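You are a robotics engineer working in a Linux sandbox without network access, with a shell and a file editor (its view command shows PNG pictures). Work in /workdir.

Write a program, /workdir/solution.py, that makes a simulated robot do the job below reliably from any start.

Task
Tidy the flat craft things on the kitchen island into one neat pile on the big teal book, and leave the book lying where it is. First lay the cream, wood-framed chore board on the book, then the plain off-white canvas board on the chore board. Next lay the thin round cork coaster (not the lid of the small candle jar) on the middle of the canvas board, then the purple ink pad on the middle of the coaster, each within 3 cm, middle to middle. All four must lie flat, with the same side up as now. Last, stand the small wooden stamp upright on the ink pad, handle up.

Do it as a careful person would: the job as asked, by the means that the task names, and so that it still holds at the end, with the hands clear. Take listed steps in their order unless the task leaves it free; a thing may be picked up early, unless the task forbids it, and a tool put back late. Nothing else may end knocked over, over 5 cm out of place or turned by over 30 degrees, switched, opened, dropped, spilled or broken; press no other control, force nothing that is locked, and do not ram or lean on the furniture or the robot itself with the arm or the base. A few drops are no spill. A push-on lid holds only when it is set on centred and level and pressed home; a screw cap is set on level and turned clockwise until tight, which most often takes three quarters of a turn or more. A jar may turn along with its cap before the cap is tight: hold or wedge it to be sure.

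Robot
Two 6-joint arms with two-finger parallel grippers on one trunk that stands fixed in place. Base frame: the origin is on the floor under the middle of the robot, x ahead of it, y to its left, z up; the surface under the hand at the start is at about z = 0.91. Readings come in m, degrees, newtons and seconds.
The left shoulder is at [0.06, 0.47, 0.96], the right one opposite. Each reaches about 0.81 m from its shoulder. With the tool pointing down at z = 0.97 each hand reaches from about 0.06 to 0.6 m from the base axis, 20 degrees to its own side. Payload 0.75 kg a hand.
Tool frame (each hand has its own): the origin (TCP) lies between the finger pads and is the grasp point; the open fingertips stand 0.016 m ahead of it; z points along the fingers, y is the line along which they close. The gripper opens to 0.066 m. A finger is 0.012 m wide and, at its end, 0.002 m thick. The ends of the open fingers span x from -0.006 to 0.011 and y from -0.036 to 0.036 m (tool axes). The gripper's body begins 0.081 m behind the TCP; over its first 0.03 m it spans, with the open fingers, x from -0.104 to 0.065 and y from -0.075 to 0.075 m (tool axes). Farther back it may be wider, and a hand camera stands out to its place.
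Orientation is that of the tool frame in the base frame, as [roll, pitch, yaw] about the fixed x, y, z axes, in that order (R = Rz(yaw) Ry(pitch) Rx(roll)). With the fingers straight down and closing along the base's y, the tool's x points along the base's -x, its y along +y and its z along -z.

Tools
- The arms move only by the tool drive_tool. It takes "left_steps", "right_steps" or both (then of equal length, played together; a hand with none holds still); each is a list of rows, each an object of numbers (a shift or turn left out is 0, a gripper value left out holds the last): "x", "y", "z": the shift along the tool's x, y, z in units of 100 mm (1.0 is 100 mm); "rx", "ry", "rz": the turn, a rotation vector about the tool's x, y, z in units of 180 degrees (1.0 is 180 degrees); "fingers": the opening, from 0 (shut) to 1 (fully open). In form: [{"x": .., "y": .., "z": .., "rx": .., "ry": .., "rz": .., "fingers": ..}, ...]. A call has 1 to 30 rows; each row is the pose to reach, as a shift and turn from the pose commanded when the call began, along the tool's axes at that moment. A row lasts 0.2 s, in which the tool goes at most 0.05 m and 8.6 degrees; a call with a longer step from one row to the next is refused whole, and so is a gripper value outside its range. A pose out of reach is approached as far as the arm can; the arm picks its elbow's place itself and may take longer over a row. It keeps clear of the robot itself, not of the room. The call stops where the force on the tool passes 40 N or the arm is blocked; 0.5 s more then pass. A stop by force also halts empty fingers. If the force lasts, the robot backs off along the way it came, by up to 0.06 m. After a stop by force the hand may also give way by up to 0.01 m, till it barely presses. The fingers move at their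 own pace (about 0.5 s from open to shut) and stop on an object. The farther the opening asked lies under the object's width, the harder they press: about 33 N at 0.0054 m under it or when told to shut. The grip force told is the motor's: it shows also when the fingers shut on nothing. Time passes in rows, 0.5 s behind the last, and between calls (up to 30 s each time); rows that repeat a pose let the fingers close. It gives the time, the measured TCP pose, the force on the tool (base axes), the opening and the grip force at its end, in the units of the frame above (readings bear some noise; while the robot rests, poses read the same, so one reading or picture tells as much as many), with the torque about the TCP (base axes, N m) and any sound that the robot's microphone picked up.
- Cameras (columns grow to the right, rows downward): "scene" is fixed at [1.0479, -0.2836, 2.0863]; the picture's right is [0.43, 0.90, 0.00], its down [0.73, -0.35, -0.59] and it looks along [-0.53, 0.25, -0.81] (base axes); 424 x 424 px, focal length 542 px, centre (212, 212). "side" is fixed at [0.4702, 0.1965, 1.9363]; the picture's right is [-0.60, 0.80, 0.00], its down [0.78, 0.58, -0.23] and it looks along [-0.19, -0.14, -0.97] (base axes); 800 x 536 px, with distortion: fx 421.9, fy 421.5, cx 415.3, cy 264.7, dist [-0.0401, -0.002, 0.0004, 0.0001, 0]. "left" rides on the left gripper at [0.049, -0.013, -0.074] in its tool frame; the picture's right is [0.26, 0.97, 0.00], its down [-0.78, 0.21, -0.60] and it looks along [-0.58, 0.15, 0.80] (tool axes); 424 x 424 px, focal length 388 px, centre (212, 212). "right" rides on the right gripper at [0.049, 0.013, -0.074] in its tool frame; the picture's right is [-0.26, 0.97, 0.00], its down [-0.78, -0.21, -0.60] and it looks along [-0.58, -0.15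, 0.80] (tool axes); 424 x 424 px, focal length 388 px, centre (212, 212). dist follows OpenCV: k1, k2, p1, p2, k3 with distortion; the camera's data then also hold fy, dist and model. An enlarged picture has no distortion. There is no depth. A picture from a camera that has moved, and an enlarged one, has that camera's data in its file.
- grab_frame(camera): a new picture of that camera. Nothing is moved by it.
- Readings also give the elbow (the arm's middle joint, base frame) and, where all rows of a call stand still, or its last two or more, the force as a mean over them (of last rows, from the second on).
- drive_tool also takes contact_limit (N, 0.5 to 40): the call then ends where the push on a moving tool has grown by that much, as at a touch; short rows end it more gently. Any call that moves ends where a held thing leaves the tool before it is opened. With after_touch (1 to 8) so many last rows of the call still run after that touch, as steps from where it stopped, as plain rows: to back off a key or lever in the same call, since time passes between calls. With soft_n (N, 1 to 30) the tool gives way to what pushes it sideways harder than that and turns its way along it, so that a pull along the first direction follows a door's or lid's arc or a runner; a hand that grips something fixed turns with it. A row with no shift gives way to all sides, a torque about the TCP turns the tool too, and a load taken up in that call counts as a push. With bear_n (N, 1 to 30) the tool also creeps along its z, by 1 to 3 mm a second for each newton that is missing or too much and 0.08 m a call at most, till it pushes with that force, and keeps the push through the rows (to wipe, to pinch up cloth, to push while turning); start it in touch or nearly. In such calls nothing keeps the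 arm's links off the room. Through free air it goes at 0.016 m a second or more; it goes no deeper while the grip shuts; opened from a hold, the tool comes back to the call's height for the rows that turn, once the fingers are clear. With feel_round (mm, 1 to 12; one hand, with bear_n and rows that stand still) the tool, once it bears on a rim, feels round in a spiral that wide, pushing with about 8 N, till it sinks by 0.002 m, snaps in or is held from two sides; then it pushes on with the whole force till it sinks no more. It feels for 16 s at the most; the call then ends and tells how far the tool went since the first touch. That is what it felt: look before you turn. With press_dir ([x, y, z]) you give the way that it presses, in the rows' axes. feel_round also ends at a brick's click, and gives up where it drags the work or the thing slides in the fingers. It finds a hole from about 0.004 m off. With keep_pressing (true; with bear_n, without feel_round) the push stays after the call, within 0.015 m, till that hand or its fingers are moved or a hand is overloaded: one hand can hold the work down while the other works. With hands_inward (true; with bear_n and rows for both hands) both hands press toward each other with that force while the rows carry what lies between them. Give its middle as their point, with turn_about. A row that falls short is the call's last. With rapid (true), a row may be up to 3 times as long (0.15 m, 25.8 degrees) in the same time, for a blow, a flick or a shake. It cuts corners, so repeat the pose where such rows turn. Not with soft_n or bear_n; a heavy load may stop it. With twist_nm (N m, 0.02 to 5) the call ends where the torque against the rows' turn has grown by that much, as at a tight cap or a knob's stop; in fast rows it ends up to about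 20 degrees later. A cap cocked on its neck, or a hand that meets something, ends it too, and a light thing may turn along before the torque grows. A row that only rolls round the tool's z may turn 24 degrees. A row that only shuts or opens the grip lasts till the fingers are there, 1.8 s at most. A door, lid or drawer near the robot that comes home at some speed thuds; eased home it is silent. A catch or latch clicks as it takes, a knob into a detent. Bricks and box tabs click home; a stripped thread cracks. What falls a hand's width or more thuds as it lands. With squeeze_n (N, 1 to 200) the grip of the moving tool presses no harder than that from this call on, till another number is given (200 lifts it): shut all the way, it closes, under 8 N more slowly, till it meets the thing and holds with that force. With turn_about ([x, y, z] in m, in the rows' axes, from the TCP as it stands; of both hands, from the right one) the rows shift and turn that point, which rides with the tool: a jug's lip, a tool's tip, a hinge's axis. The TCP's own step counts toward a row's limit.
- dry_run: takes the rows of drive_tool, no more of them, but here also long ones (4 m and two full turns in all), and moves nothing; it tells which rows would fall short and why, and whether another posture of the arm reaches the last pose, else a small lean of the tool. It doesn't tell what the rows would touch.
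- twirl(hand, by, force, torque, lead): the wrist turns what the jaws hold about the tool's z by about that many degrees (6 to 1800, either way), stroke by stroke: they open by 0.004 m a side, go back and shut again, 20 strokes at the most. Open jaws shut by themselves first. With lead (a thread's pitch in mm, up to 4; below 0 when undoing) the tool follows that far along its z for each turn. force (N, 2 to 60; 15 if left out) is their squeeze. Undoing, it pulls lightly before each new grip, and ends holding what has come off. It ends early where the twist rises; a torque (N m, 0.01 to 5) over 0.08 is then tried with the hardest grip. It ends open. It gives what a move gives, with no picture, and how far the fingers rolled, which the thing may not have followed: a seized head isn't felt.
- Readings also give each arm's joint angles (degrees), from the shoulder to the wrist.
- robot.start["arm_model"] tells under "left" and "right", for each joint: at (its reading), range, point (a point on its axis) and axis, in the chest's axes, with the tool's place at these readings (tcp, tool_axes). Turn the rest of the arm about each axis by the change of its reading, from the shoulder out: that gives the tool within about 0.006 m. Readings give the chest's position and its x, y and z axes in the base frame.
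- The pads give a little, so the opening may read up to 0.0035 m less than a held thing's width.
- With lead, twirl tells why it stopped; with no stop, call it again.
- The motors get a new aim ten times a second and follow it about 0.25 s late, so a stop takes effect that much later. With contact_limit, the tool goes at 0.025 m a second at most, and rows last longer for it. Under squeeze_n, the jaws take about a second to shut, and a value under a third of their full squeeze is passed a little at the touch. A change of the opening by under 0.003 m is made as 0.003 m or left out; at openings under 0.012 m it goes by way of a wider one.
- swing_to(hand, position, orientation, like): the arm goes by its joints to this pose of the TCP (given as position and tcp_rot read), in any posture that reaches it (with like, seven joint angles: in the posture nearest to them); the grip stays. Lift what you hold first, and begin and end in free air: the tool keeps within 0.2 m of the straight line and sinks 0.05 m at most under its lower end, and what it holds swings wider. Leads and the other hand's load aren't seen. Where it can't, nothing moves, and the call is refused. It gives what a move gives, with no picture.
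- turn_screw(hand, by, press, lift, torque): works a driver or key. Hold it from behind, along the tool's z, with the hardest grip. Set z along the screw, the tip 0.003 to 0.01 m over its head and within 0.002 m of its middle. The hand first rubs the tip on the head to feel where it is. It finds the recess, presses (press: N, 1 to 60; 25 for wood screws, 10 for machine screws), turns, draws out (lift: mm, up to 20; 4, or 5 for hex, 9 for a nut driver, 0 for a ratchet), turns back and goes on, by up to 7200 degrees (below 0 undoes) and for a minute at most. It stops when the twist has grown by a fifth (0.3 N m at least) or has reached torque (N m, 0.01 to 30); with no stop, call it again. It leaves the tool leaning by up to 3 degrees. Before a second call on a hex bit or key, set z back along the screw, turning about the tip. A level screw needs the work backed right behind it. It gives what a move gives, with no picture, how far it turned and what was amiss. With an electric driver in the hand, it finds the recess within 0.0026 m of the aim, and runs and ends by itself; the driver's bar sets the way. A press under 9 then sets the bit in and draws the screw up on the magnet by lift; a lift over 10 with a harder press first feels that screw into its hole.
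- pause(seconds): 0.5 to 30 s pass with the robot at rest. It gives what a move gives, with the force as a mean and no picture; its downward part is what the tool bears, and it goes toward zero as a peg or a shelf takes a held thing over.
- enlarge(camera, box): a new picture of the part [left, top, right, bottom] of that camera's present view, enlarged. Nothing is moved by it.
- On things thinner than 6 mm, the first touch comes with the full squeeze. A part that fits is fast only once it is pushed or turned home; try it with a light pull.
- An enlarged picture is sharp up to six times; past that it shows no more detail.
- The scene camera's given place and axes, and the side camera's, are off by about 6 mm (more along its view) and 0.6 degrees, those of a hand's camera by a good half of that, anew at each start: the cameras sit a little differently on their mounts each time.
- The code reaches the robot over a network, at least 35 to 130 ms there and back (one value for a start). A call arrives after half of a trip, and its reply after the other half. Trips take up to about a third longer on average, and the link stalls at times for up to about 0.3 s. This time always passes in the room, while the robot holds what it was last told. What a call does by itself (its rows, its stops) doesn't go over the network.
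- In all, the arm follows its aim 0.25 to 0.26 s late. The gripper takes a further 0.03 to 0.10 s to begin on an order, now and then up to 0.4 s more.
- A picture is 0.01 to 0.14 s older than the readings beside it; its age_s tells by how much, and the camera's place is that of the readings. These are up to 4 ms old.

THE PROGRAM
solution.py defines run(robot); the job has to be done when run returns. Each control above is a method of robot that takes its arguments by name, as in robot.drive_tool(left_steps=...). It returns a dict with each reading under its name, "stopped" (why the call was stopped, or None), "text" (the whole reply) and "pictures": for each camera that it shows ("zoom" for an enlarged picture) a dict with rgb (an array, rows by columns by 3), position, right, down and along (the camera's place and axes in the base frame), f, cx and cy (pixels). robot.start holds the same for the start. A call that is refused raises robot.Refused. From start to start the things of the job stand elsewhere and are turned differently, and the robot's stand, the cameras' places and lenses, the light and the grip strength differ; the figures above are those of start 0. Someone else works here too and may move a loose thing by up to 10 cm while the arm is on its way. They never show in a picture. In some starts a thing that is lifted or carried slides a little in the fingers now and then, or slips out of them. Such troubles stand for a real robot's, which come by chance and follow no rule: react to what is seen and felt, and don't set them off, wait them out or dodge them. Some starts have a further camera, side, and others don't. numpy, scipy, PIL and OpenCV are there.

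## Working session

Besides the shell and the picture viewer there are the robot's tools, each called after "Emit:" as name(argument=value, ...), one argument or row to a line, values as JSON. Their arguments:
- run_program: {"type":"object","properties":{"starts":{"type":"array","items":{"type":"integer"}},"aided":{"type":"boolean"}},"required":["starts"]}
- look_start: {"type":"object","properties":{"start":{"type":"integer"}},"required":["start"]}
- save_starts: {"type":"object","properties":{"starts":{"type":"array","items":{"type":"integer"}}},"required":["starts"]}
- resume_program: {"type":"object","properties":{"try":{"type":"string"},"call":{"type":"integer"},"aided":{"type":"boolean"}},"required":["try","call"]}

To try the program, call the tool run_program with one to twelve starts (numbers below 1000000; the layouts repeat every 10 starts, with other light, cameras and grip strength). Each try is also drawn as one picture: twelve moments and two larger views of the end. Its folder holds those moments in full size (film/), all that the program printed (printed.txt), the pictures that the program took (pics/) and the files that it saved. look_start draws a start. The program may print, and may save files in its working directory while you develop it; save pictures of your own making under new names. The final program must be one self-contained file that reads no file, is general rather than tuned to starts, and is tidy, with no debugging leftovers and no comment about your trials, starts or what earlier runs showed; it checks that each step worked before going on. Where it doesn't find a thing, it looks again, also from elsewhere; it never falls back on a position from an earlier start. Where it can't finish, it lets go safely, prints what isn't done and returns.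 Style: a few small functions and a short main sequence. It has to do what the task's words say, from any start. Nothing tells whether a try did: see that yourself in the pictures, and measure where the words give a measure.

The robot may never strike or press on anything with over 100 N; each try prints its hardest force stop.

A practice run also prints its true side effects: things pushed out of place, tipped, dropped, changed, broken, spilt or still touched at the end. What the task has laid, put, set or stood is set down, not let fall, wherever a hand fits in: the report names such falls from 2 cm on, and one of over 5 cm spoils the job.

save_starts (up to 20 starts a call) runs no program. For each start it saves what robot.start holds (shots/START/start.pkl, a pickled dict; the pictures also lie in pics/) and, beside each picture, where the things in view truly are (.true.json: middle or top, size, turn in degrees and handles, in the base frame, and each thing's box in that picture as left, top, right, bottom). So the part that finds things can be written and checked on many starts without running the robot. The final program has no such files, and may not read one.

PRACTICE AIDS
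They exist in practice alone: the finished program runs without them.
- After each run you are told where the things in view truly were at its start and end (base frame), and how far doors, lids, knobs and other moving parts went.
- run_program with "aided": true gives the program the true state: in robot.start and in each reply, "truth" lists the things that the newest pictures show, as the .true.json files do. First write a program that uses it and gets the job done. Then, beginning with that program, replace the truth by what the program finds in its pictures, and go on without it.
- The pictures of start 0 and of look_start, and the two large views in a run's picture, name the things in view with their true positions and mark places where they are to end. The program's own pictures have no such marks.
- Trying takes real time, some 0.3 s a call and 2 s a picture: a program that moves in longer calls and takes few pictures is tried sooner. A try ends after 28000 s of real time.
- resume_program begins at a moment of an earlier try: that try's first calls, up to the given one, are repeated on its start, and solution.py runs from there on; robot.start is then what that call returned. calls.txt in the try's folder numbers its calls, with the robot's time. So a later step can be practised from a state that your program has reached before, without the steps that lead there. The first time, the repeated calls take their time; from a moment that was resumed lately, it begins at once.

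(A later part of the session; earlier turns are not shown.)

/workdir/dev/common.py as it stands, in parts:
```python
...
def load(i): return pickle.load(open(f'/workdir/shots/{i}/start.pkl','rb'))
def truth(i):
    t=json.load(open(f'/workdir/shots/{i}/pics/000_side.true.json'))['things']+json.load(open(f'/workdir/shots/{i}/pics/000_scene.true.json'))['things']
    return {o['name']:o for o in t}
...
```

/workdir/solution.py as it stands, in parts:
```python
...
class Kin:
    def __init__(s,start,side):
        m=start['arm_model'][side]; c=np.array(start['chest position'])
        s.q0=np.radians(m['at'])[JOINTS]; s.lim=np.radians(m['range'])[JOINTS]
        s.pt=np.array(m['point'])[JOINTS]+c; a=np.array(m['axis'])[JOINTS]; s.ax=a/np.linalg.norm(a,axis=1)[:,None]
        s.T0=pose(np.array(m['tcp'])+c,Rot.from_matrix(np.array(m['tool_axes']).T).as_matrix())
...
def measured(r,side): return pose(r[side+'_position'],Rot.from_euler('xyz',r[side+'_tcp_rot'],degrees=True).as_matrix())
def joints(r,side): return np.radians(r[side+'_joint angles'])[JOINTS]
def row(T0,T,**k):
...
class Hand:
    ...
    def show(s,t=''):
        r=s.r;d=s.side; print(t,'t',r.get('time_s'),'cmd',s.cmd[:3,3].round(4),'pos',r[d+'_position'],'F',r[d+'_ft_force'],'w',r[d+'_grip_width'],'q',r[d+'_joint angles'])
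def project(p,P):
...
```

```bash
cd /workdir; cat > dev/p1_core.py <<'E'
import math

import cv2
import numpy as np
from scipy.optimize import least_squares
from scipy.spatial.transform import Rotation

TOP = 0.91              # height of the island's top
TIP = 0.016             # from the TCP to the fingertips
OPEN = 0.066            # the gripper's widest opening
UP = np.array([0.0, 0.0, 1.0])


class Trouble(Exception):
    """A step could not be done as planned."""


# ---------------------------------------------------------------- geometry

def rot_y(a):
    c, s = math.cos(a), math.sin(a)
    return np.array([[c, 0, s], [0, 1, 0], [-s, 0, c]])


def rot_z(a):
    c, s = math.cos(a), math.sin(a)
    return np.array([[c, -s, 0], [s, c, 0], [0, 0, 1]])


def turn(vector):
    return cv2.Rodrigues(np.array(vector, float))[0]


def turn_of(matrix):
    return Rotation.from_matrix(matrix).as_rotvec()


def pose(position, axes=np.eye(3)):
    out = np.eye(4)
    out[:3, :3], out[:3, 3] = axes, position
    return out


def shifted(frame, by):
    return pose(frame[:3, 3] + by, frame[:3, :3])


def nudged(frame, change):
    """The frame turned about its own origin by change[:3] and shifted by change[3:]."""
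    return pose(frame[:3, 3] + change[3:], turn(change[:3]) @ frame[:3, :3])


def apply(frame, points):
    return np.asarray(points) @ frame[:3, :3].T + frame[:3, 3]


def wrap(angle, period=2 * math.pi):
    return (angle + period / 2) % period - period / 2


def heading(angle):
    return np.array([math.cos(angle), math.sin(angle), 0.0])


def tool_axes(yaw, dip, roll=0.0):
    """Fingers along yaw and dip below the level; at roll 0 they close along a level line."""
    return rot_z(yaw) @ rot_y(math.pi / 2 + dip) @ rot_z(roll)


def tip_pose(point, axes):
    """The tool's pose that puts the middle of the fingertips at the point."""
    return pose(point - TIP * axes[:, 2], axes)


def line(start, end, step=0.025):
    """Evenly spaced poses after start, up to and including end."""
    shift, twist = end[:3, 3] - start[:3, 3], turn_of(end[:3, :3] @ start[:3, :3].T)
    count = max(1, math.ceil(np.linalg.norm(shift) / step), math.ceil(np.linalg.norm(twist) / (4 * step)))
    return [nudged(start, np.r_[twist, shift] * k / count) for k in range(1, count + 1)]


def route(poses, step=0.025):
    return [p for a, b in zip(poses, poses[1:]) for p in line(a, b, step)]


# ---------------------------------------------------------------- arms

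class Arm:
    """One arm, steered by the true pose of its tool despite joint offsets and friction."""

    JOINTS = [0, 1, 3, 4, 5, 6]
    UPPER, FORE, HAND = np.array([0.06, 0.0, 0.3]), 0.3, 0.2

    def __init__(self, robot, side):
        model = robot.start["arm_model"][side]
        self.robot, self.side = robot, side
        self.inward = -1 if side == "left" else 1
        self.mirror = np.array([self.inward, 1, 1, self.inward, 1, self.inward])
        self.shoulder = np.add(model["point"][1], robot.start["chest position"])
        self.limits = np.radians(model["range"])[self.JOINTS]
        self.offset = np.zeros(6)           # true joint angles less the read ones
        self.mount = np.eye(4)              # the hand camera's true pose in its given one
        # Friction leaves a joint this far from its aim when it has turned up / down.
        self.band = np.radians([[-0.2, 0.15, -0.2, -0.12, -0.37, -0.35], [0.28, 1.7, 1.0, 0.5, 0.4, 0.3]])
        self.read(robot.start)
        self.aim, self.goal = self.q.copy(), self.q.copy()

    def forward(self, q):
        a = q * self.mirror
        upper = rot_z(a[0]) @ rot_y(a[1])
        fore = upper @ rot_y(a[2])
        axes = fore @ rot_z(a[3]) @ rot_y(a[4]) @ rot_z(a[5])
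        return pose(self.shoulder + upper @ self.UPPER + self.FORE * fore[:, 2] + self.HAND * axes[:, 2], axes)

    def postures(self, frame):
        """The joint angles, with the wrist bent either way, that truly reach this pose."""
        x, y, z = frame[:3, 3] - self.HAND * frame[:3, 2] - self.shoulder
        upper, span = np.linalg.norm(self.UPPER), math.hypot(x, y, z)
        bend = (span ** 2 - upper ** 2 - self.FORE ** 2) / (2 * upper * self.FORE)
        if abs(bend) > 0.985:
            return []
        bend, crook = math.acos(bend), math.atan2(self.UPPER[0], self.UPPER[2])
        lean = math.acos(z / span) - math.atan2(self.FORE * math.sin(bend), upper + self.FORE * math.cos(bend))
        waist = math.atan2(y, x)
        w = (rot_z(waist) @ rot_y(lean + bend)).T @ frame[:3, :3]
        a = np.array([waist, lean - crook, bend + crook,
                      math.atan2(w[1, 2], w[0, 2]), math.acos(np.clip(w[2, 2], -1, 1)), math.atan2(w[2, 1], -w[2, 0])])
        flipped = a * [1, 1, 1, 1, -1, 1] + [0, 0, 0, math.pi, 0, math.pi]
        both = [wrap(b * self.mirror - self.offset) for b in (a, flipped)]
        return [q for q in both if np.all((q > self.limits[:, 0] + 0.05) & (q < self.limits[:, 1] - 0.05))]

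    def track(self, poses, q):
        """The joint angles along the poses, starting near q; None where the arm can't follow."""
        out = []
        for frame in poses:
            near = [p for p in self.postures(frame) if np.abs(p - q).max() < 0.6]
            if not near:
                return None
            q = near[0]
            out.append(q)
        return out

    def true_pose(self, q):
        return self.forward(q + self.offset)

    @property
    def tool(self):
        return self.true_pose(self.q)

    def read(self, reply):
        self.q = np.radians(reply[self.side + "_joint angles"])[self.JOINTS]
        self.width = reply[self.side + "_grip_width"]

    def drive(self, aims, fingers=None, **options):
        """Command these joint angles one after the other; tells why the robot stopped, if it did."""
        fingers = fingers if np.ndim(fingers) else [fingers] * len(aims)
        rows, last = [], self.aim
        for aim, opening in zip(aims, fingers):
            rows += [(frame, opening) for frame in line(self.forward(last), self.forward(aim), 0.036)]
            last = aim
        base = self.forward(self.aim)
        for first in range(0, len(rows), 30):
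            part = rows[first:first + 30]
            steps = [tool_row(base, frame, opening) for frame, opening in part]
            reply = self.robot.drive_tool(**{self.side + "_steps": steps}, **options)
            self.read(reply)
            if reply["stopped"]:
                self.aim, self.goal = self.q - self.band.mean(0), self.q.copy()
                return reply["stopped"]
            base = part[-1][0]
        self.aim = last
        return None

    def follow(self, poses, fingers=None, **options):
        """Take the tool through the poses, aiming ahead of each joint by its friction."""
        goals = self.track(poses, self.goal)
        if goals is None:
            raise Trouble(f"the {self.side} arm can't follow its path")
        lag, aims = self.goal - self.aim, []
        for goal in goals:
            lag = np.clip(lag - 4 * (goal - self.goal), *self.band)
            aims.append(goal - lag)
            self.goal = goal
        stopped = self.drive(aims, fingers, **options)
        if stopped:
            raise Trouble(f"the {self.side} arm {stopped}")

    def move(self, *poses, step=0.025, fingers=None):
        self.follow(route([self.true_pose(self.goal), *poses], step), fingers)

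    def settle(self, within=0.0015, tries=4):
        """In free air, work off what friction and sag have left of the last move."""
        for _ in range(tries):
            if np.linalg.norm((self.tool - self.true_pose(self.goal))[:3, 3]) < within:
                return
            before, miss, lag = self.q, self.goal - self.q, self.q - self.aim
            lag = np.where(miss > 0, np.minimum(lag, self.band[0]), np.maximum(lag, self.band[1]))
            self.drive([np.where(np.abs(miss) > 0.002, self.goal - lag, self.aim)] * 2)
            moved, lag = self.q - before, self.q - self.aim
            self.band = np.where([moved > 0.003, moved < -0.003], lag, self.band)
            self.band = np.sort(self.band, axis=0)

    def swing(self, q):
        """Go to these joint angles by the joints."""
        aim = q - np.clip(self.band.mean(0) - 4 * (q - self.q), *self.band)
        frame = self.forward(aim)
        try:
            self.read(self.robot.swing_to(
                hand=self.side, position=frame[:3, 3].tolist(), like=np.insert(np.degrees(aim), 2, 0).tolist(),
                orientation=Rotation.from_matrix(frame[:3, :3]).as_euler("xyz", degrees=True).tolist()))
        except self.robot.Refused as refusal:
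            raise Trouble(f"the {self.side} arm can't swing there: {refusal}") from refusal
        self.aim, self.goal = aim, q

    def grip(self, opening, **options):
        self.drive([self.aim] * 2, opening, **options)


def tool_row(base, frame, opening):
    step = np.linalg.inv(base) @ frame
    row = dict(zip(("x", "y", "z", "rx", "ry", "rz"), np.r_[step[:3, 3] * 10, turn_of(step[:3, :3]) / math.pi].tolist()))
    return row if opening is None else dict(row, fingers=float(opening))


# ---------------------------------------------------------------- cameras

class View:
    """A picture and the pose of the camera that took it."""

    def __init__(self, picture, correction=np.eye(4)):
        axes = Rotation.from_matrix(np.array([picture[k] for k in ("right", "down", "along")]).T).as_matrix()
        self.given = pose(picture["position"], axes)
        self.frame = self.given @ correction
        self.rgb, self.focal = picture["rgb"], picture["f"]
        self.centre = np.array([picture["cx"], picture["cy"]])

    def project(self, points, frame=None):
        frame = self.frame if frame is None else frame
        local = (points - frame[:3, 3]) @ frame[:3, :3]
        return self.focal * local[..., :2] / np.maximum(local[..., 2:], 1e-3) + self.centre

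    def ground(self, pixels, height, frame=None):
        """Where the rays through the pixels meet the level at this height."""
        frame = self.frame if frame is None else frame
        rays = np.c_[(pixels - self.centre) / self.focal, np.ones(len(pixels))] @ frame[:3, :3].T
        return frame[:3, 3] + rays * (height - frame[2, 3]) / rays[:, 2:]

    def sample(self, points):
        """The colours seen at a grid of points, and which of the points are in the picture."""
        pixels = self.project(points).astype(np.float32)
        inside = np.all((pixels > 2) & (pixels < np.subtract(self.rgb.shape[1::-1], 2)), axis=-1)
        pixels = np.clip(pixels - 0.5, -1, 2000)
        return cv2.remap(self.rgb.astype(np.float32), pixels, None, cv2.INTER_LINEAR, borderMode=cv2.BORDER_REPLICATE), inside


def level_grid(low, high, height, cell):
    xs, ys = (np.arange(a, b, cell) for a, b in zip(low, high))
    return np.stack(np.broadcast_arrays(xs[:, None], ys[None, :], height), axis=-1)

E
cat > dev/p2_calib.py <<'E'

# ---------------------------------------------------------------- calibration

def speckles(view, blocked):
    """Features of the granite pattern as seen from above: their places and descriptors."""
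    cell = 0.001
    grid = level_grid((0.24, -0.45), (0.9, 0.5), TOP, cell)
    colours, usable = view.sample(grid)
    grey = colours.mean(-1)
    pattern = cv2.GaussianBlur(grey, (0, 0), 1.2) / (cv2.GaussianBlur(grey, (0, 0), 10) + 10)
    usable &= np.linalg.norm(grid - view.frame[:3, 3], axis=-1) < 3 * (view.frame[2, 3] - TOP)
    usable = usable.astype(np.uint8)
    for outline in blocked:
        cv2.fillConvexPoly(usable, np.int32((outline - grid[0, 0])[:, 1::-1] / cell), 0)
    image = np.clip(350 * pattern - 200, 0, 255).astype(np.uint8)
    keys, descriptors = cv2.SIFT_create(contrastThreshold=0.02).detectAndCompute(image, cv2.erode(usable, np.ones((11, 11))))
    if not keys:
        return np.zeros((0, 3)), np.zeros((0, 128), np.float32)
    return grid[0, 0] + np.array([(key.pt[1] * cell, key.pt[0] * cell, 0) for key in keys]), descriptors


def match_speckles(view, chart, within):
    """Pairs of a place in the chart and the pixel of the view that shows it."""
    (places, descriptors), (seen, described) = chart, speckles(view, [])
    if min(len(seen), len(places)) < 20:
        return None
    near = (np.linalg.norm(seen[:, None, :2] - places[None, :, :2], axis=-1) < within).astype(np.uint8)
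    pairs = np.array([(m[0].queryIdx, m[0].trainIdx) for m in cv2.BFMatcher().knnMatch(described, descriptors, 2, mask=near)
                      if len(m) == 2 and m[0].distance < 0.8 * m[1].distance])
    if len(pairs) < 20:
        return None
    places, pixels = places[pairs[:, 1]], view.project(seen[pairs[:, 0]])
    good = cv2.findHomography(places[:, :2] * 1000, pixels, cv2.RANSAC, 2.0)[1].ravel() > 0
    if good.sum() < 20:
        return None
    keep = np.flatnonzero(good)[np.linspace(0, good.sum() - 1, min(80, good.sum())).astype(int)]
    return places[keep], pixels[keep]


def calibrate(scene, arms, sightings):
    """Fit joint offsets and camera mounts so that all cameras agree on the granite pattern.

    Returns the scene camera's correction; scene is the view whose given pose made the chart."""
    spread = np.r_[[0.01] * 3, [0.006] * 3, np.tile([0.03, 0.02, 0.02] + [0.07] * 3 + [0.006] * 3 + [0.003] * 3, len(arms))]
    part = {arm: slice(6 + 12 * k, 18 + 12 * k) for k, arm in enumerate(arms)}

    def misses(x):
        x, out = x * spread, [x]
        for arm, q, view, places, pixels in sightings:
            offset, mount = np.split(x[part[arm]], 2)
            camera = arm.forward(q + offset) @ np.linalg.inv(arm.forward(q)) @ view.given @ nudged(np.eye(4), mount)
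            points = scene.ground(scene.project(places, scene.given), TOP, scene.given @ nudged(np.eye(4), x[:6]))
            out.append(0.3 * (view.project(points, camera) - pixels).ravel())
        return np.concatenate(out)

    x = least_squares(misses, np.zeros(len(spread))).x * spread
    for arm in arms:
        arm.offset, arm.mount = x[part[arm]][:6], nudged(np.eye(4), x[part[arm]][6:])
    return nudged(np.eye(4), x[:6])

E
cat > dev/wrap.py <<'E'

# ======== dev wrapper
import pickle as _pk, traceback as _tb, time as _time
class _Rec:
    def __init__(s,robot):
        s._r=robot; s.start=robot.start; s.Refused=robot.Refused; s.log=[]; s.truth={}; s._t(robot.start)
    def _t(s,r):
        for o in r.get('truth',[]) or []: s.truth[o['name']]=o
    def __getattr__(s,name):
        f=getattr(s._r,name)
        def g(**k):
            r=f(**k); s._t(r); s.last=r
            s.log.append((name,k,{a:b for a,b in r.items() if a!='text'})); return r
        return g
_LINES=[]
def note(*a):
    _LINES.append(f'[{len(_REC.log)}] '+' '.join(str(np.round(x,4).tolist()) if isinstance(x,(np.ndarray,float)) else str(x) for x in a))
_print=print
def print(*a): note('PRINT',*a); _print(*[str(x)[:150] for x in a])
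_run=run
def run(robot):
    global _REC
    _REC=_Rec(robot); t=_time.time()
    try: _run(_REC)
    except Exception: note(_tb.format_exc()); _print(_tb.format_exc()[-300:])
    note('real',round(_time.time()-t),'cpu',round(_time.process_time()))
    open('notes.txt','w').write('\n'.join(_LINES)+'\n')
    _pk.dump((robot.start,_REC.log),open('log.pkl','wb'))
E
cat > dev/exp2.py <<'E'
R=math.radians
SIZES={'chore board':(.2,.14,.006),'canvas board':(.21,.148,.004),'cork coaster':(.096,.096,.006),'ink pad':(.08,.056,.012),'chore stamp':(.044,.024,.058),'first atlas book':(.27,.17,.028)}
def tpose(robot,name):
    o=robot.truth[name]; yaw=R(o['yaw']+(90 if name=='chore board' else 0))
    return pose(o['centre'],rot_z(R(1) if 'book' in name else yaw))
def tnote(robot,tag,*names):
    for n in names: o=robot.truth[n]; note(tag,n,o['centre'],o['yaw'],'tilt',o['tilt'],o['foot_top_z'])
def zoom(robot,P,rad,corr=np.eye(4)):
    v=View(robot.start['pictures']['scene'],corr); P=np.array(P,float); c=v.project(P); h=min(212,rad*v.focal/((P-v.frame[:3,3])@v.frame[:3,2]))
    c=np.clip(c,h,424-h)
    return View(robot.enlarge(camera='scene',box=np.r_[c-h,c+h].tolist())['pictures']['zoom'],corr)
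def park(a): a.swing(a.postures(pose([0.25,-0.5*a.inward,1.17],tool_axes(0,R(90))))[0])
def setup(robot,sides=('left','right')):
    arms=[Arm(robot,s) for s in('left','right')]
    for a in arms: park(a)
    Z=[zoom(robot,P,0.24) for P in([0.45,0.22,0.91],[0.45,-0.2,0.91],[0.7,0.15,0.91])]
    blocked=[apply(tpose(robot,n),[[x*(s[0]/2+0.015),y*(s[1]/2+0.015),0] for x,y in((1,1),(1,-1),(-1,-1),(-1,1))]) for n,s in SIZES.items()]
    F=[speckles(z,blocked) for z in Z]
    own=[np.argmin([np.linalg.norm(f[0]-P,axis=1) for P in([0.45,0.22,0.91],[0.45,-0.2,0.91],[0.7,0.15,0.91])],axis=0)==k for k,f in enumerate(F)]
    chart=tuple(np.concatenate([f[i][o] for f,o in zip(F,own)]) for i in(0,1))
    S=[]
    for a in arms:
        m=-a.inward
        for x,y,z,yaw,dip,roll in((0.5,0.22,1.08,-20,80,0),(0.42,0.3,1.1,-60,85,50),(0.38,0.25,1.1,0,40,90),(0.48,0.1,1.1,-50,45,80)):
            T=pose([x,y*m,z],tool_axes(R(yaw*m),R(dip),R(roll*m)))
            a.swing(min(a.postures(T),key=lambda q:np.abs(q-a.q).sum())); a.read(robot.pause(seconds=0.5))
            v=View(robot.grab_frame(camera=a.side)['pictures'][a.side]); mm=match_speckles(v,chart,0.09)
            note(a.side,'view',None if mm is None else len(mm[0]))
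            if mm: S.append((a,a.q,v,*mm))
        park(a)
    corr=calibrate(Z[0],arms,S)
    for a in arms: note(a.side,np.degrees(a.offset).round(2),a.mount[:3,3])
    note('scene',np.degrees(turn_of(corr[:3,:3])),corr[:3,3])
    return arms,corr
def st(a,tag): note(tag,'tip',apply(a.tool,[0,0,TIP]),'miss',(a.tool-a.true_pose(a.goal))[:3,3],'F',a.robot.last.get(a.side+'_ft_force'),'w',a.width)
def drag(robot,a,name,d,press,corr,off=(0.02,0,0)):
    T=tpose(robot,name); p=T[:3,3]+[0,0,SIZES[name][2]/2]+off
    ax=tool_axes(math.atan2(*(p-a.shoulder)[1::-1]),R(90))
    a.swing(a.postures(tip_pose(p+0.12*UP,ax))[0]); a.move(tip_pose(p+0.02*UP,ax),fingers=0); st(a,'hover'); a.settle(); st(a,'settled')
    zoom(robot,p,0.15,corr); tnote(robot,'before',name)
    a.move(tip_pose(p-press*UP,ax),step=0.008); st(a,'pressed')
    a.move(tip_pose(p+d-press*UP,ax),step=0.008); st(a,'dragged')
    zoom(robot,p,0.15,corr); tnote(robot,'after',name); note('asked',np.array(d))
    a.move(tip_pose(p+d+0.015*UP,ax),step=0.008); st(a,'lifted'); a.move(tip_pose(p+d+0.12*UP,ax))
E
cat > dev/exp2b.py <<'E'
def run(robot):
    (L,Rr),corr=setup(robot)
    edge=robot.truth['first atlas book']['centre'][0]-0.155
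    for a,name,half,off in((L,'chore board',0.1,0.0),(Rr,'canvas board',0.105,0.0),(Rr,'cork coaster',0.048,0.012)):
        for k in range(3):
            x=tpose(robot,name)[0,3]; dx=edge+half-(0.04 if half>0.05 else 0.028)-x
            if abs(dx)<0.004: break
            drag(robot,a,name,[dx,0,0],0.012,corr,(off,0,0)); zoom(robot,tpose(robot,name)[:3,3],0.15,corr); tnote(robot,'end',name)
        park(a)
E
cat dev/p1_core.py dev/p2_calib.py dev/exp2.py dev/exp2b.py dev/wrap.py > solution.py; python3 - <<'E'
import pickle, numpy as np
import solution as S
class Rb: pass
r=Rb(); r.start=pickle.load(open('shots/0/start.pkl','rb'))
for s in('left','right'):
    a=S.Arm(r,s); print(np.degrees(a.q).round(1),[np.degrees(q).round(1) for q in a.postures(a.tool)])
    m=-a.inward; R=np.radians
    for x,y,z,yaw,dip,roll in((0.5,0.22,1.08,-20,80,0),(0.42,0.3,1.1,-60,85,50),(0.38,0.25,1.1,0,40,90),(0.48,0.1,1.1,-50,45,80)):
        print([np.degrees(q).round() for q in a.postures(S.pose([x,y*m,z],S.tool_axes(R(yaw*m),R(dip),R(roll*m))))])
E
```

```text
[5.010e+01 8.900e+00 6.730e+01 1.000e-01 1.046e+02 5.010e+01] [array([5.010e+01, 8.900e+00, 6.730e+01, 1.000e-01, 1.046e+02, 5.010e+01])]
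[array([30., 25., 52., -2., 94., 10.])]
[array([ 24.,   5.,  76.,   3.,  95., -86.])]
[array([ 53., -15., 112., -46.,  57., -20.]), array([ 53., -15., 112., 134., -57., 160.])]
[array([ 38.,  12.,  78.,  11.,  46., -96.]), array([  38.,   12.,   78., -169.,  -46.,   84.])]
[ 60.6  22.2  47.7   0.  110.8  60.5] [array([ 60.6,  22.2,  47.7,   0. , 110.8,  60.5])]
[array([30., 25., 52., -2., 94., 10.])]
[array([ 24.,   5.,  76.,   3.,  95., -86.])]
[array([ 53., -15., 112., -46.,  57., -20.]), array([ 53., -15., 112., 134., -57., 160.])]
[array([ 38.,  12.,  78.,  11.,  46., -96.]), array([  38.,   12.,   78., -169.,  -46.,   84.])]
```

Emit:
run_program(
  starts=[3,9],
  aided=true,
)

```text
start 3: the program ran to its end; ended at 155 s after 143 calls; force stops 0; side effects: none; picture: runs/004_start3/film.png
truly, at the start (base frame, m): chore board middle [0.407, 0.263, 0.913], turned 74.0 degrees; first atlas book middle [0.465, 0.03, 0.924], turned -179.0 degrees; canvas board middle [0.446, -0.152, 0.912], turned -2.0 degrees; cork coaster middle [0.382, -0.343, 0.913], turned -135.0 degrees; ink pad middle [0.579, 0.233, 0.916], turned 91.0 degrees; chore stamp middle [0.694, 0.081, 0.939], turned 142.0 degrees; cork candle lid middle [0.63, -0.315, 0.968], turned 90.0 degrees
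truly, at the end (base frame, m): chore board middle [0.378, 0.263, 0.913], turned 74.0 degrees; first atlas book middle [0.465, 0.03, 0.924], turned -179.0 degrees; canvas board middle [0.379, -0.152, 0.912], turned -2.0 degrees; cork coaster middle [0.338, -0.319, 0.913], turned -138.0 degrees; ink pad middle [0.579, 0.233, 0.916], turned 91.0 degrees; chore stamp middle [0.694, 0.081, 0.939], turned 142.0 degrees
truly, parts that move: gadget drawer slides from 0 (shut) to 420 (open) mm: 0 at the start, 0 to 0 on the way, 0 at the end

start 9: the program ran to its end; ended at 104 s after 97 calls; force stops 1, the hardest at 48 N; side effects: cork coaster is still touched; picture: runs/004_start9/film.png
truly, at the start (base frame, m): chore board middle [0.404, 0.263, 0.913], turned -106.0 degrees; first atlas book middle [0.415, 0.03, 0.924], turned -179.0 degrees; canvas board middle [0.39, -0.19, 0.912], turned 90.0 degrees; cork coaster middle [0.448, -0.356, 0.913], turned 84.0 degrees; ink pad middle [0.662, 0.242, 0.916], turned -154.0 degrees; chore stamp middle [0.624, 0.113, 0.939], turned 41.0 degrees; cork candle lid middle [0.58, -0.315, 0.968], turned 90.0 degrees; cedar candle middle [0.58, -0.315, 0.935], turned 115.0 degrees
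truly, at the end (base frame, m): chore board middle [0.322, 0.262, 0.913], turned -106.0 degrees; first atlas book middle [0.415, 0.03, 0.924], turned -179.0 degrees; canvas board middle [0.328, -0.191, 0.912], turned 89.0 degrees; cork coaster middle [0.29, -0.357, 0.913], turned 87.0 degrees; ink pad middle [0.662, 0.242, 0.916], turned -154.0 degrees; chore stamp middle [0.624, 0.113, 0.939], turned 41.0 degrees; cedar candle middle [0.58, -0.315, 0.935], turned 115.0 degrees; cork candle lid middle [0.58, -0.315, 0.968], turned 90.0 degrees; hobnail glass middle [0.45, -0.64, 0.804], turned 90.0 degrees; flower candle middle [0.745, -0.345, 0.957], turned 90.0 degrees; flower candle lid middle [0.745, -0.345, 1.007], turned 90.0 degrees; black tumbler middle [0.55, -0.71, 0.82], turned 90.0 degrees
^^^^^^^^^^
  File "solution.py", line 186, in follow
    raise Trouble(f"the {self.side} arm {stopped}")
<run_path>.Trouble: the right arm stopped in row 4 (right hand): the force on the tool passed its limit at 48 N (the readings are from after the stop); the commanded pose is now the measured one
```

```bash
cd /workdir; cut -c1-150 runs/004_start9/notes.txt | grep -v view | head -70; grep -v "tip\|view" runs/004_start3/notes.txt | cut -c1-130
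```

```text
[31] left [0.43, -0.04, 0.02, 1.51, -1.41, 2.69] [0.0008, -0.0008, 0.0016]
[31] right [-0.06, -0.14, 0.43, -2.22, 2.15, -0.65] [0.0006, 0.0003, 0.0025]
[31] scene [0.1098, 0.249, 0.5703] [-0.0132, 0.0027, -0.0058]
[33] hover tip [0.4032, 0.2619, 0.9372] miss [-0.0009, -0.0011, 0.0012] F [4.6, -1.2, 6.5] w 0.0
[37] settled tip [0.4046, 0.2639, 0.9337] miss [0.0007, 0.0009, -0.0023] F [15.7, -9.4, 1.8] w 0.0
[38] before chore board [0.404, 0.263, 0.913] -106.0 tilt 0 [0.91, 0.916]
[39] pressed tip [0.4046, 0.2635, 0.9159] miss [0.0004, 0.0007, 0.0119] F [3.2, -1.6, 33.0] w 0.0
[40] dragged tip [0.3289, 0.2623, 0.916] miss [0.0082, -0.0004, 0.012] F [17.6, -6.7, 16.9] w 0.0
[41] after chore board [0.329, 0.26, 0.913] -106.0 tilt 0 [0.91, 0.916]
[41] asked [-0.084, 0.0, 0.0]
[42] lifted tip [0.3196, 0.2638, 0.9276] miss [-0.0004, 0.0007, -0.0034] F [-0.6, 1.3, -9.5] w 0.0
[44] end chore board [0.322, 0.262, 0.913] -106.0 tilt 0 [0.91, 0.916]
[47] hover tip [0.3904, -0.1872, 0.9337] miss [0.0004, 0.0028, -0.0003] F [3.2, 2.4, 7.3] w 0.0
[51] settled tip [0.3894, -0.1889, 0.934] miss [-0.0006, 0.001, -0.0] F [15.8, 12.6, 1.9] w 0.0
[52] before canvas board [0.39, -0.19, 0.912] 90.0 tilt 0 [0.91, 0.914]
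[53] pressed tip [0.3868, -0.1892, 0.9127] miss [-0.0032, 0.0007, 0.0107] F [3.9, 0.9, 29.1] w 0.0
[54] dragged tip [0.331, -0.1892, 0.9137] miss [0.0056, 0.0005, 0.0117] F [15.5, 12.1, 10.1] w 0.0
[55] after canvas board [0.334, -0.191, 0.912] 90.0 tilt 0 [0.91, 0.914]
[55] asked [-0.065, 0.0, 0.0]
[56] lifted tip [0.325, -0.1906, 0.9314] miss [-0.0001, -0.0007, 0.0024] F [-1.0, -0.8, -10.2] w 0.0
[58] end canvas board [0.331, -0.192, 0.912] 89.0 tilt 0 [0.91, 0.914]
[60] hover tip [0.3311, -0.1929, 0.9328] miss [0.0003, -0.0008, -0.0012] F [1.5, 1.9, 6.8] w 0.0
[60] settled tip [0.3311, -0.1929, 0.9328] miss [0.0003, -0.0008, -0.0012] F [1.5, 1.9, 6.8] w 0.0
[61] before canvas board [0.331, -0.192, 0.912] 89.0 tilt 0 [0.91, 0.914]
[62] pressed tip [0.3318, -0.1932, 0.9134] miss [0.0008, -0.0013, 0.0114] F [0.2, -0.3, 32.9] w 0.0
[63] dragged tip [0.3311, -0.193, 0.9139] miss [0.0056, -0.0014, 0.0119] F [14.5, 8.2, 12.5] w 0.0
[64] after canvas board [0.331, -0.192, 0.912] 89.0 tilt 0 [0.91, 0.914]
[64] asked [-0.006, 0.0, 0.0]
[65] lifted tip [0.324, -0.192, 0.9299] miss [-0.001, -0.0001, 0.0009] F [-0.6, -0.7, -9.7] w 0.0
[67] end canvas board [0.329, -0.191, 0.912] 89.0 tilt 0 [0.91, 0.914]
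[69] hover tip [0.3277, -0.1931, 0.9321] miss [-0.0012, -0.002, -0.0019] F [2.2, 2.3, 6.5] w 0.0
[73] settled tip [0.3301, -0.1915, 0.9327] miss [0.0012, -0.0005, -0.0013] F [-11.3, -11.9, -3.9] w 0.0
[74] before canvas board [0.329, -0.191, 0.912] 89.0 tilt 0 [0.91, 0.914]
[75] pressed tip [0.3289, -0.1932, 0.9131] miss [-0.0002, -0.0024, 0.0111] F [2.3, 3.2, 32.0] w 0.0
[76] dragged tip [0.3286, -0.1927, 0.9138] miss [0.0032, -0.002, 0.0118] F [12.3, 7.9, 14.5] w 0.0
[77] after canvas board [0.329, -0.191, 0.912] 89.0 tilt 0 [0.91, 0.914]
[77] asked [-0.004, 0.0, 0.0]
[78] lifted tip [0.3237, -0.1895, 0.9282] miss [-0.0013, 0.0015, -0.0008] F [-0.3, -1.2, -9.0] w 0.0
[80] end canvas board [0.328, -0.191, 0.912] 89.0 tilt 0 [0.91, 0.914]
[83] hover tip [0.4572, -0.3555, 0.9363] miss [-0.0026, 0.0005, 0.0003] F [2.8, 2.3, 7.3] w 0.0
[85] settled tip [0.4593, -0.3553, 0.9368] miss [-0.0007, 0.0007, 0.0008] F [-17.1, -5.1, -3.6] w 0.0
[86] before cork coaster [0.448, -0.356, 0.913] 84.0 tilt 0 [0.91, 0.916]
[87] pressed tip [0.4614, -0.3547, 0.9149] miss [0.0013, 0.0013, 0.0109] F [2.7, 0.1, 27.1] w 0.0
[88] dragged tip [0.3013, -0.3543, 0.9158] miss [0.0086, 0.0014, 0.0118] F [17.3, 4.6, 13.6] w 0.0
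[89] after cork coaster [0.293, -0.358, 0.913] 87.0 tilt 0 [0.91, 0.916]
[89] asked [-0.168, 0.0, 0.0]
[90] lifted tip [0.2935, -0.3549, 0.9337] miss [0.0011, 0.001, 0.0027] F [1.2, -0.4, -9.5] w 0.0
[92] end cork coaster [0.29, -0.358, 0.913] 88.0 tilt 0 [0.91, 0.916]
[94] hover tip [0.3016, -0.3544, 0.9366] miss [-0.0004, 0.0035, 0.0006] F [1.6, 1.6, 7.5] w 0.0
[95] settled tip [0.3028, -0.3575, 0.9356] miss [0.0007, 0.0006, -0.0004] F [1.3, 2.2, 5.2] w 0.0
[96] before cork coaster [0.29, -0.358, 0.913] 88.0 tilt 0 [0.91, 0.916]
[97] Traceback (most recent call last):
  File "solution.py", line 396, in run
    try: _run(_REC)
         ~~~~^^^^^^
  File "solution.py", line 371, in run
    drag(robot,a,name,[dx,0,0],0.012,corr,(off,0,0)); zoom(robot,tpose(robot,name)[:3,3],0.15,corr); tnote(robot,'end',name)
    ~~~~^^^^^^^^^^^^^^^^^^^^^^^^^^^^^^^^^^^^^^^^^^^^
  File "solution.py", line 360, in drag
    a.move(tip_pose(p-press*UP,ax),step=0.008); st(a,'pressed')
    ~~~~~~^^^^^^^^^^^^^^^^^^^^^^^^^^^^^^^^^^^^
  File "solution.py", line 189, in move
    self.follow(route([self.true_pose(self.goal), *poses], step), fingers)
    ~~~~~~~~~~~^^^^^^^^^^^^^^^^^^^^^^^^^^^^^^^^^^^^^^^^^^^^^^^^^^^^^^^^^^^
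  File "solution.py", line 186, in follow
    raise Trouble(f"the {self.side} arm {stopped}")
<run_path>.Trouble: the right arm stopped in row 4 (right hand): the force on the tool passed its limit at 48 N (the readings are from after the stop)

[97] real 278 cpu 5
[31] left [-0.28, -0.32, 0.42, 0.39, 0.2, -7.21] [-0.0035, -0.0001, -0.0003]
[31] right [-1.07, -0.24, -0.06, 4.21, 0.31, -0.66] [0.0007, 0.0, -0.0007]
[31] scene [-0.4801, 0.4244, -0.107] [0.004, 0.0029, 0.0083]
[38] before chore board [0.407, 0.263, 0.913] 74.0 tilt 0 [0.91, 0.916]
[41] after chore board [0.378, 0.263, 0.913] 74.0 tilt 0 [0.91, 0.916]
[41] asked [-0.037, 0.0, 0.0]
[44] end chore board [0.378, 0.263, 0.913] 74.0 tilt 0 [0.91, 0.916]
[49] before chore board [0.378, 0.263, 0.913] 74.0 tilt 0 [0.91, 0.916]
[52] after chore board [0.378, 0.263, 0.913] 74.0 tilt 0 [0.91, 0.916]
[52] asked [-0.008, 0.0, 0.0]
[55] end chore board [0.378, 0.263, 0.913] 74.0 tilt 0 [0.91, 0.916]
[62] before chore board [0.378, 0.263, 0.913] 74.0 tilt 0 [0.91, 0.916]
[65] after chore board [0.378, 0.263, 0.913] 74.0 tilt 0 [0.91, 0.916]
[65] asked [-0.008, 0.0, 0.0]
[68] end chore board [0.378, 0.263, 0.913] 74.0 tilt 0 [0.91, 0.916]
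[74] before canvas board [0.446, -0.152, 0.912] -2.0 tilt 0 [0.91, 0.914]
[77] after canvas board [0.384, -0.152, 0.912] -2.0 tilt 0 [0.91, 0.914]
[77] asked [-0.071, 0.0, 0.0]
[80] end canvas board [0.38, -0.152, 0.912] -2.0 tilt 0 [0.91, 0.914]
[87] before canvas board [0.38, -0.152, 0.912] -2.0 tilt 0 [0.91, 0.914]
[90] after canvas board [0.38, -0.152, 0.912] -2.0 tilt 0 [0.91, 0.914]
[90] asked [-0.005, 0.0, 0.0]
[93] end canvas board [0.38, -0.152, 0.912] -2.0 tilt 0 [0.91, 0.914]
[100] before canvas board [0.38, -0.152, 0.912] -2.0 tilt 0 [0.91, 0.914]
[103] after canvas board [0.38, -0.152, 0.912] -2.0 tilt 0 [0.91, 0.914]
[103] asked [-0.005, 0.0, 0.0]
[106] end canvas board [0.379, -0.152, 0.912] -2.0 tilt 0 [0.91, 0.914]
[113] before cork coaster [0.473, -0.321, 0.913] -137.0 tilt 0 [0.91, 0.916]
[116] after cork coaster [0.473, -0.321, 0.913] -137.0 tilt 0 [0.91, 0.916]
[116] asked [-0.052, 0.0, 0.0]
[119] end cork coaster [0.473, -0.321, 0.913] -137.0 tilt 0 [0.91, 0.916]
[126] before cork coaster [0.473, -0.321, 0.913] -137.0 tilt 0 [0.91, 0.916]
[129] after cork coaster [0.34, -0.319, 0.913] -138.0 tilt 0 [0.91, 0.916]
[129] asked [-0.143, 0.0, 0.0]
[132] end cork coaster [0.338, -0.319, 0.913] -138.0 tilt 0 [0.91, 0.916]
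[136] before cork coaster [0.338, -0.319, 0.913] -138.0 tilt 0 [0.91, 0.916]
[139] after cork coaster [0.338, -0.319, 0.913] -138.0 tilt 0 [0.91, 0.916]
[139] asked [-0.008, 0.0, 0.0]
[142] end cork coaster [0.338, -0.319, 0.913] -138.0 tilt 0 [0.91, 0.916]
[143] real 395 cpu 5
```

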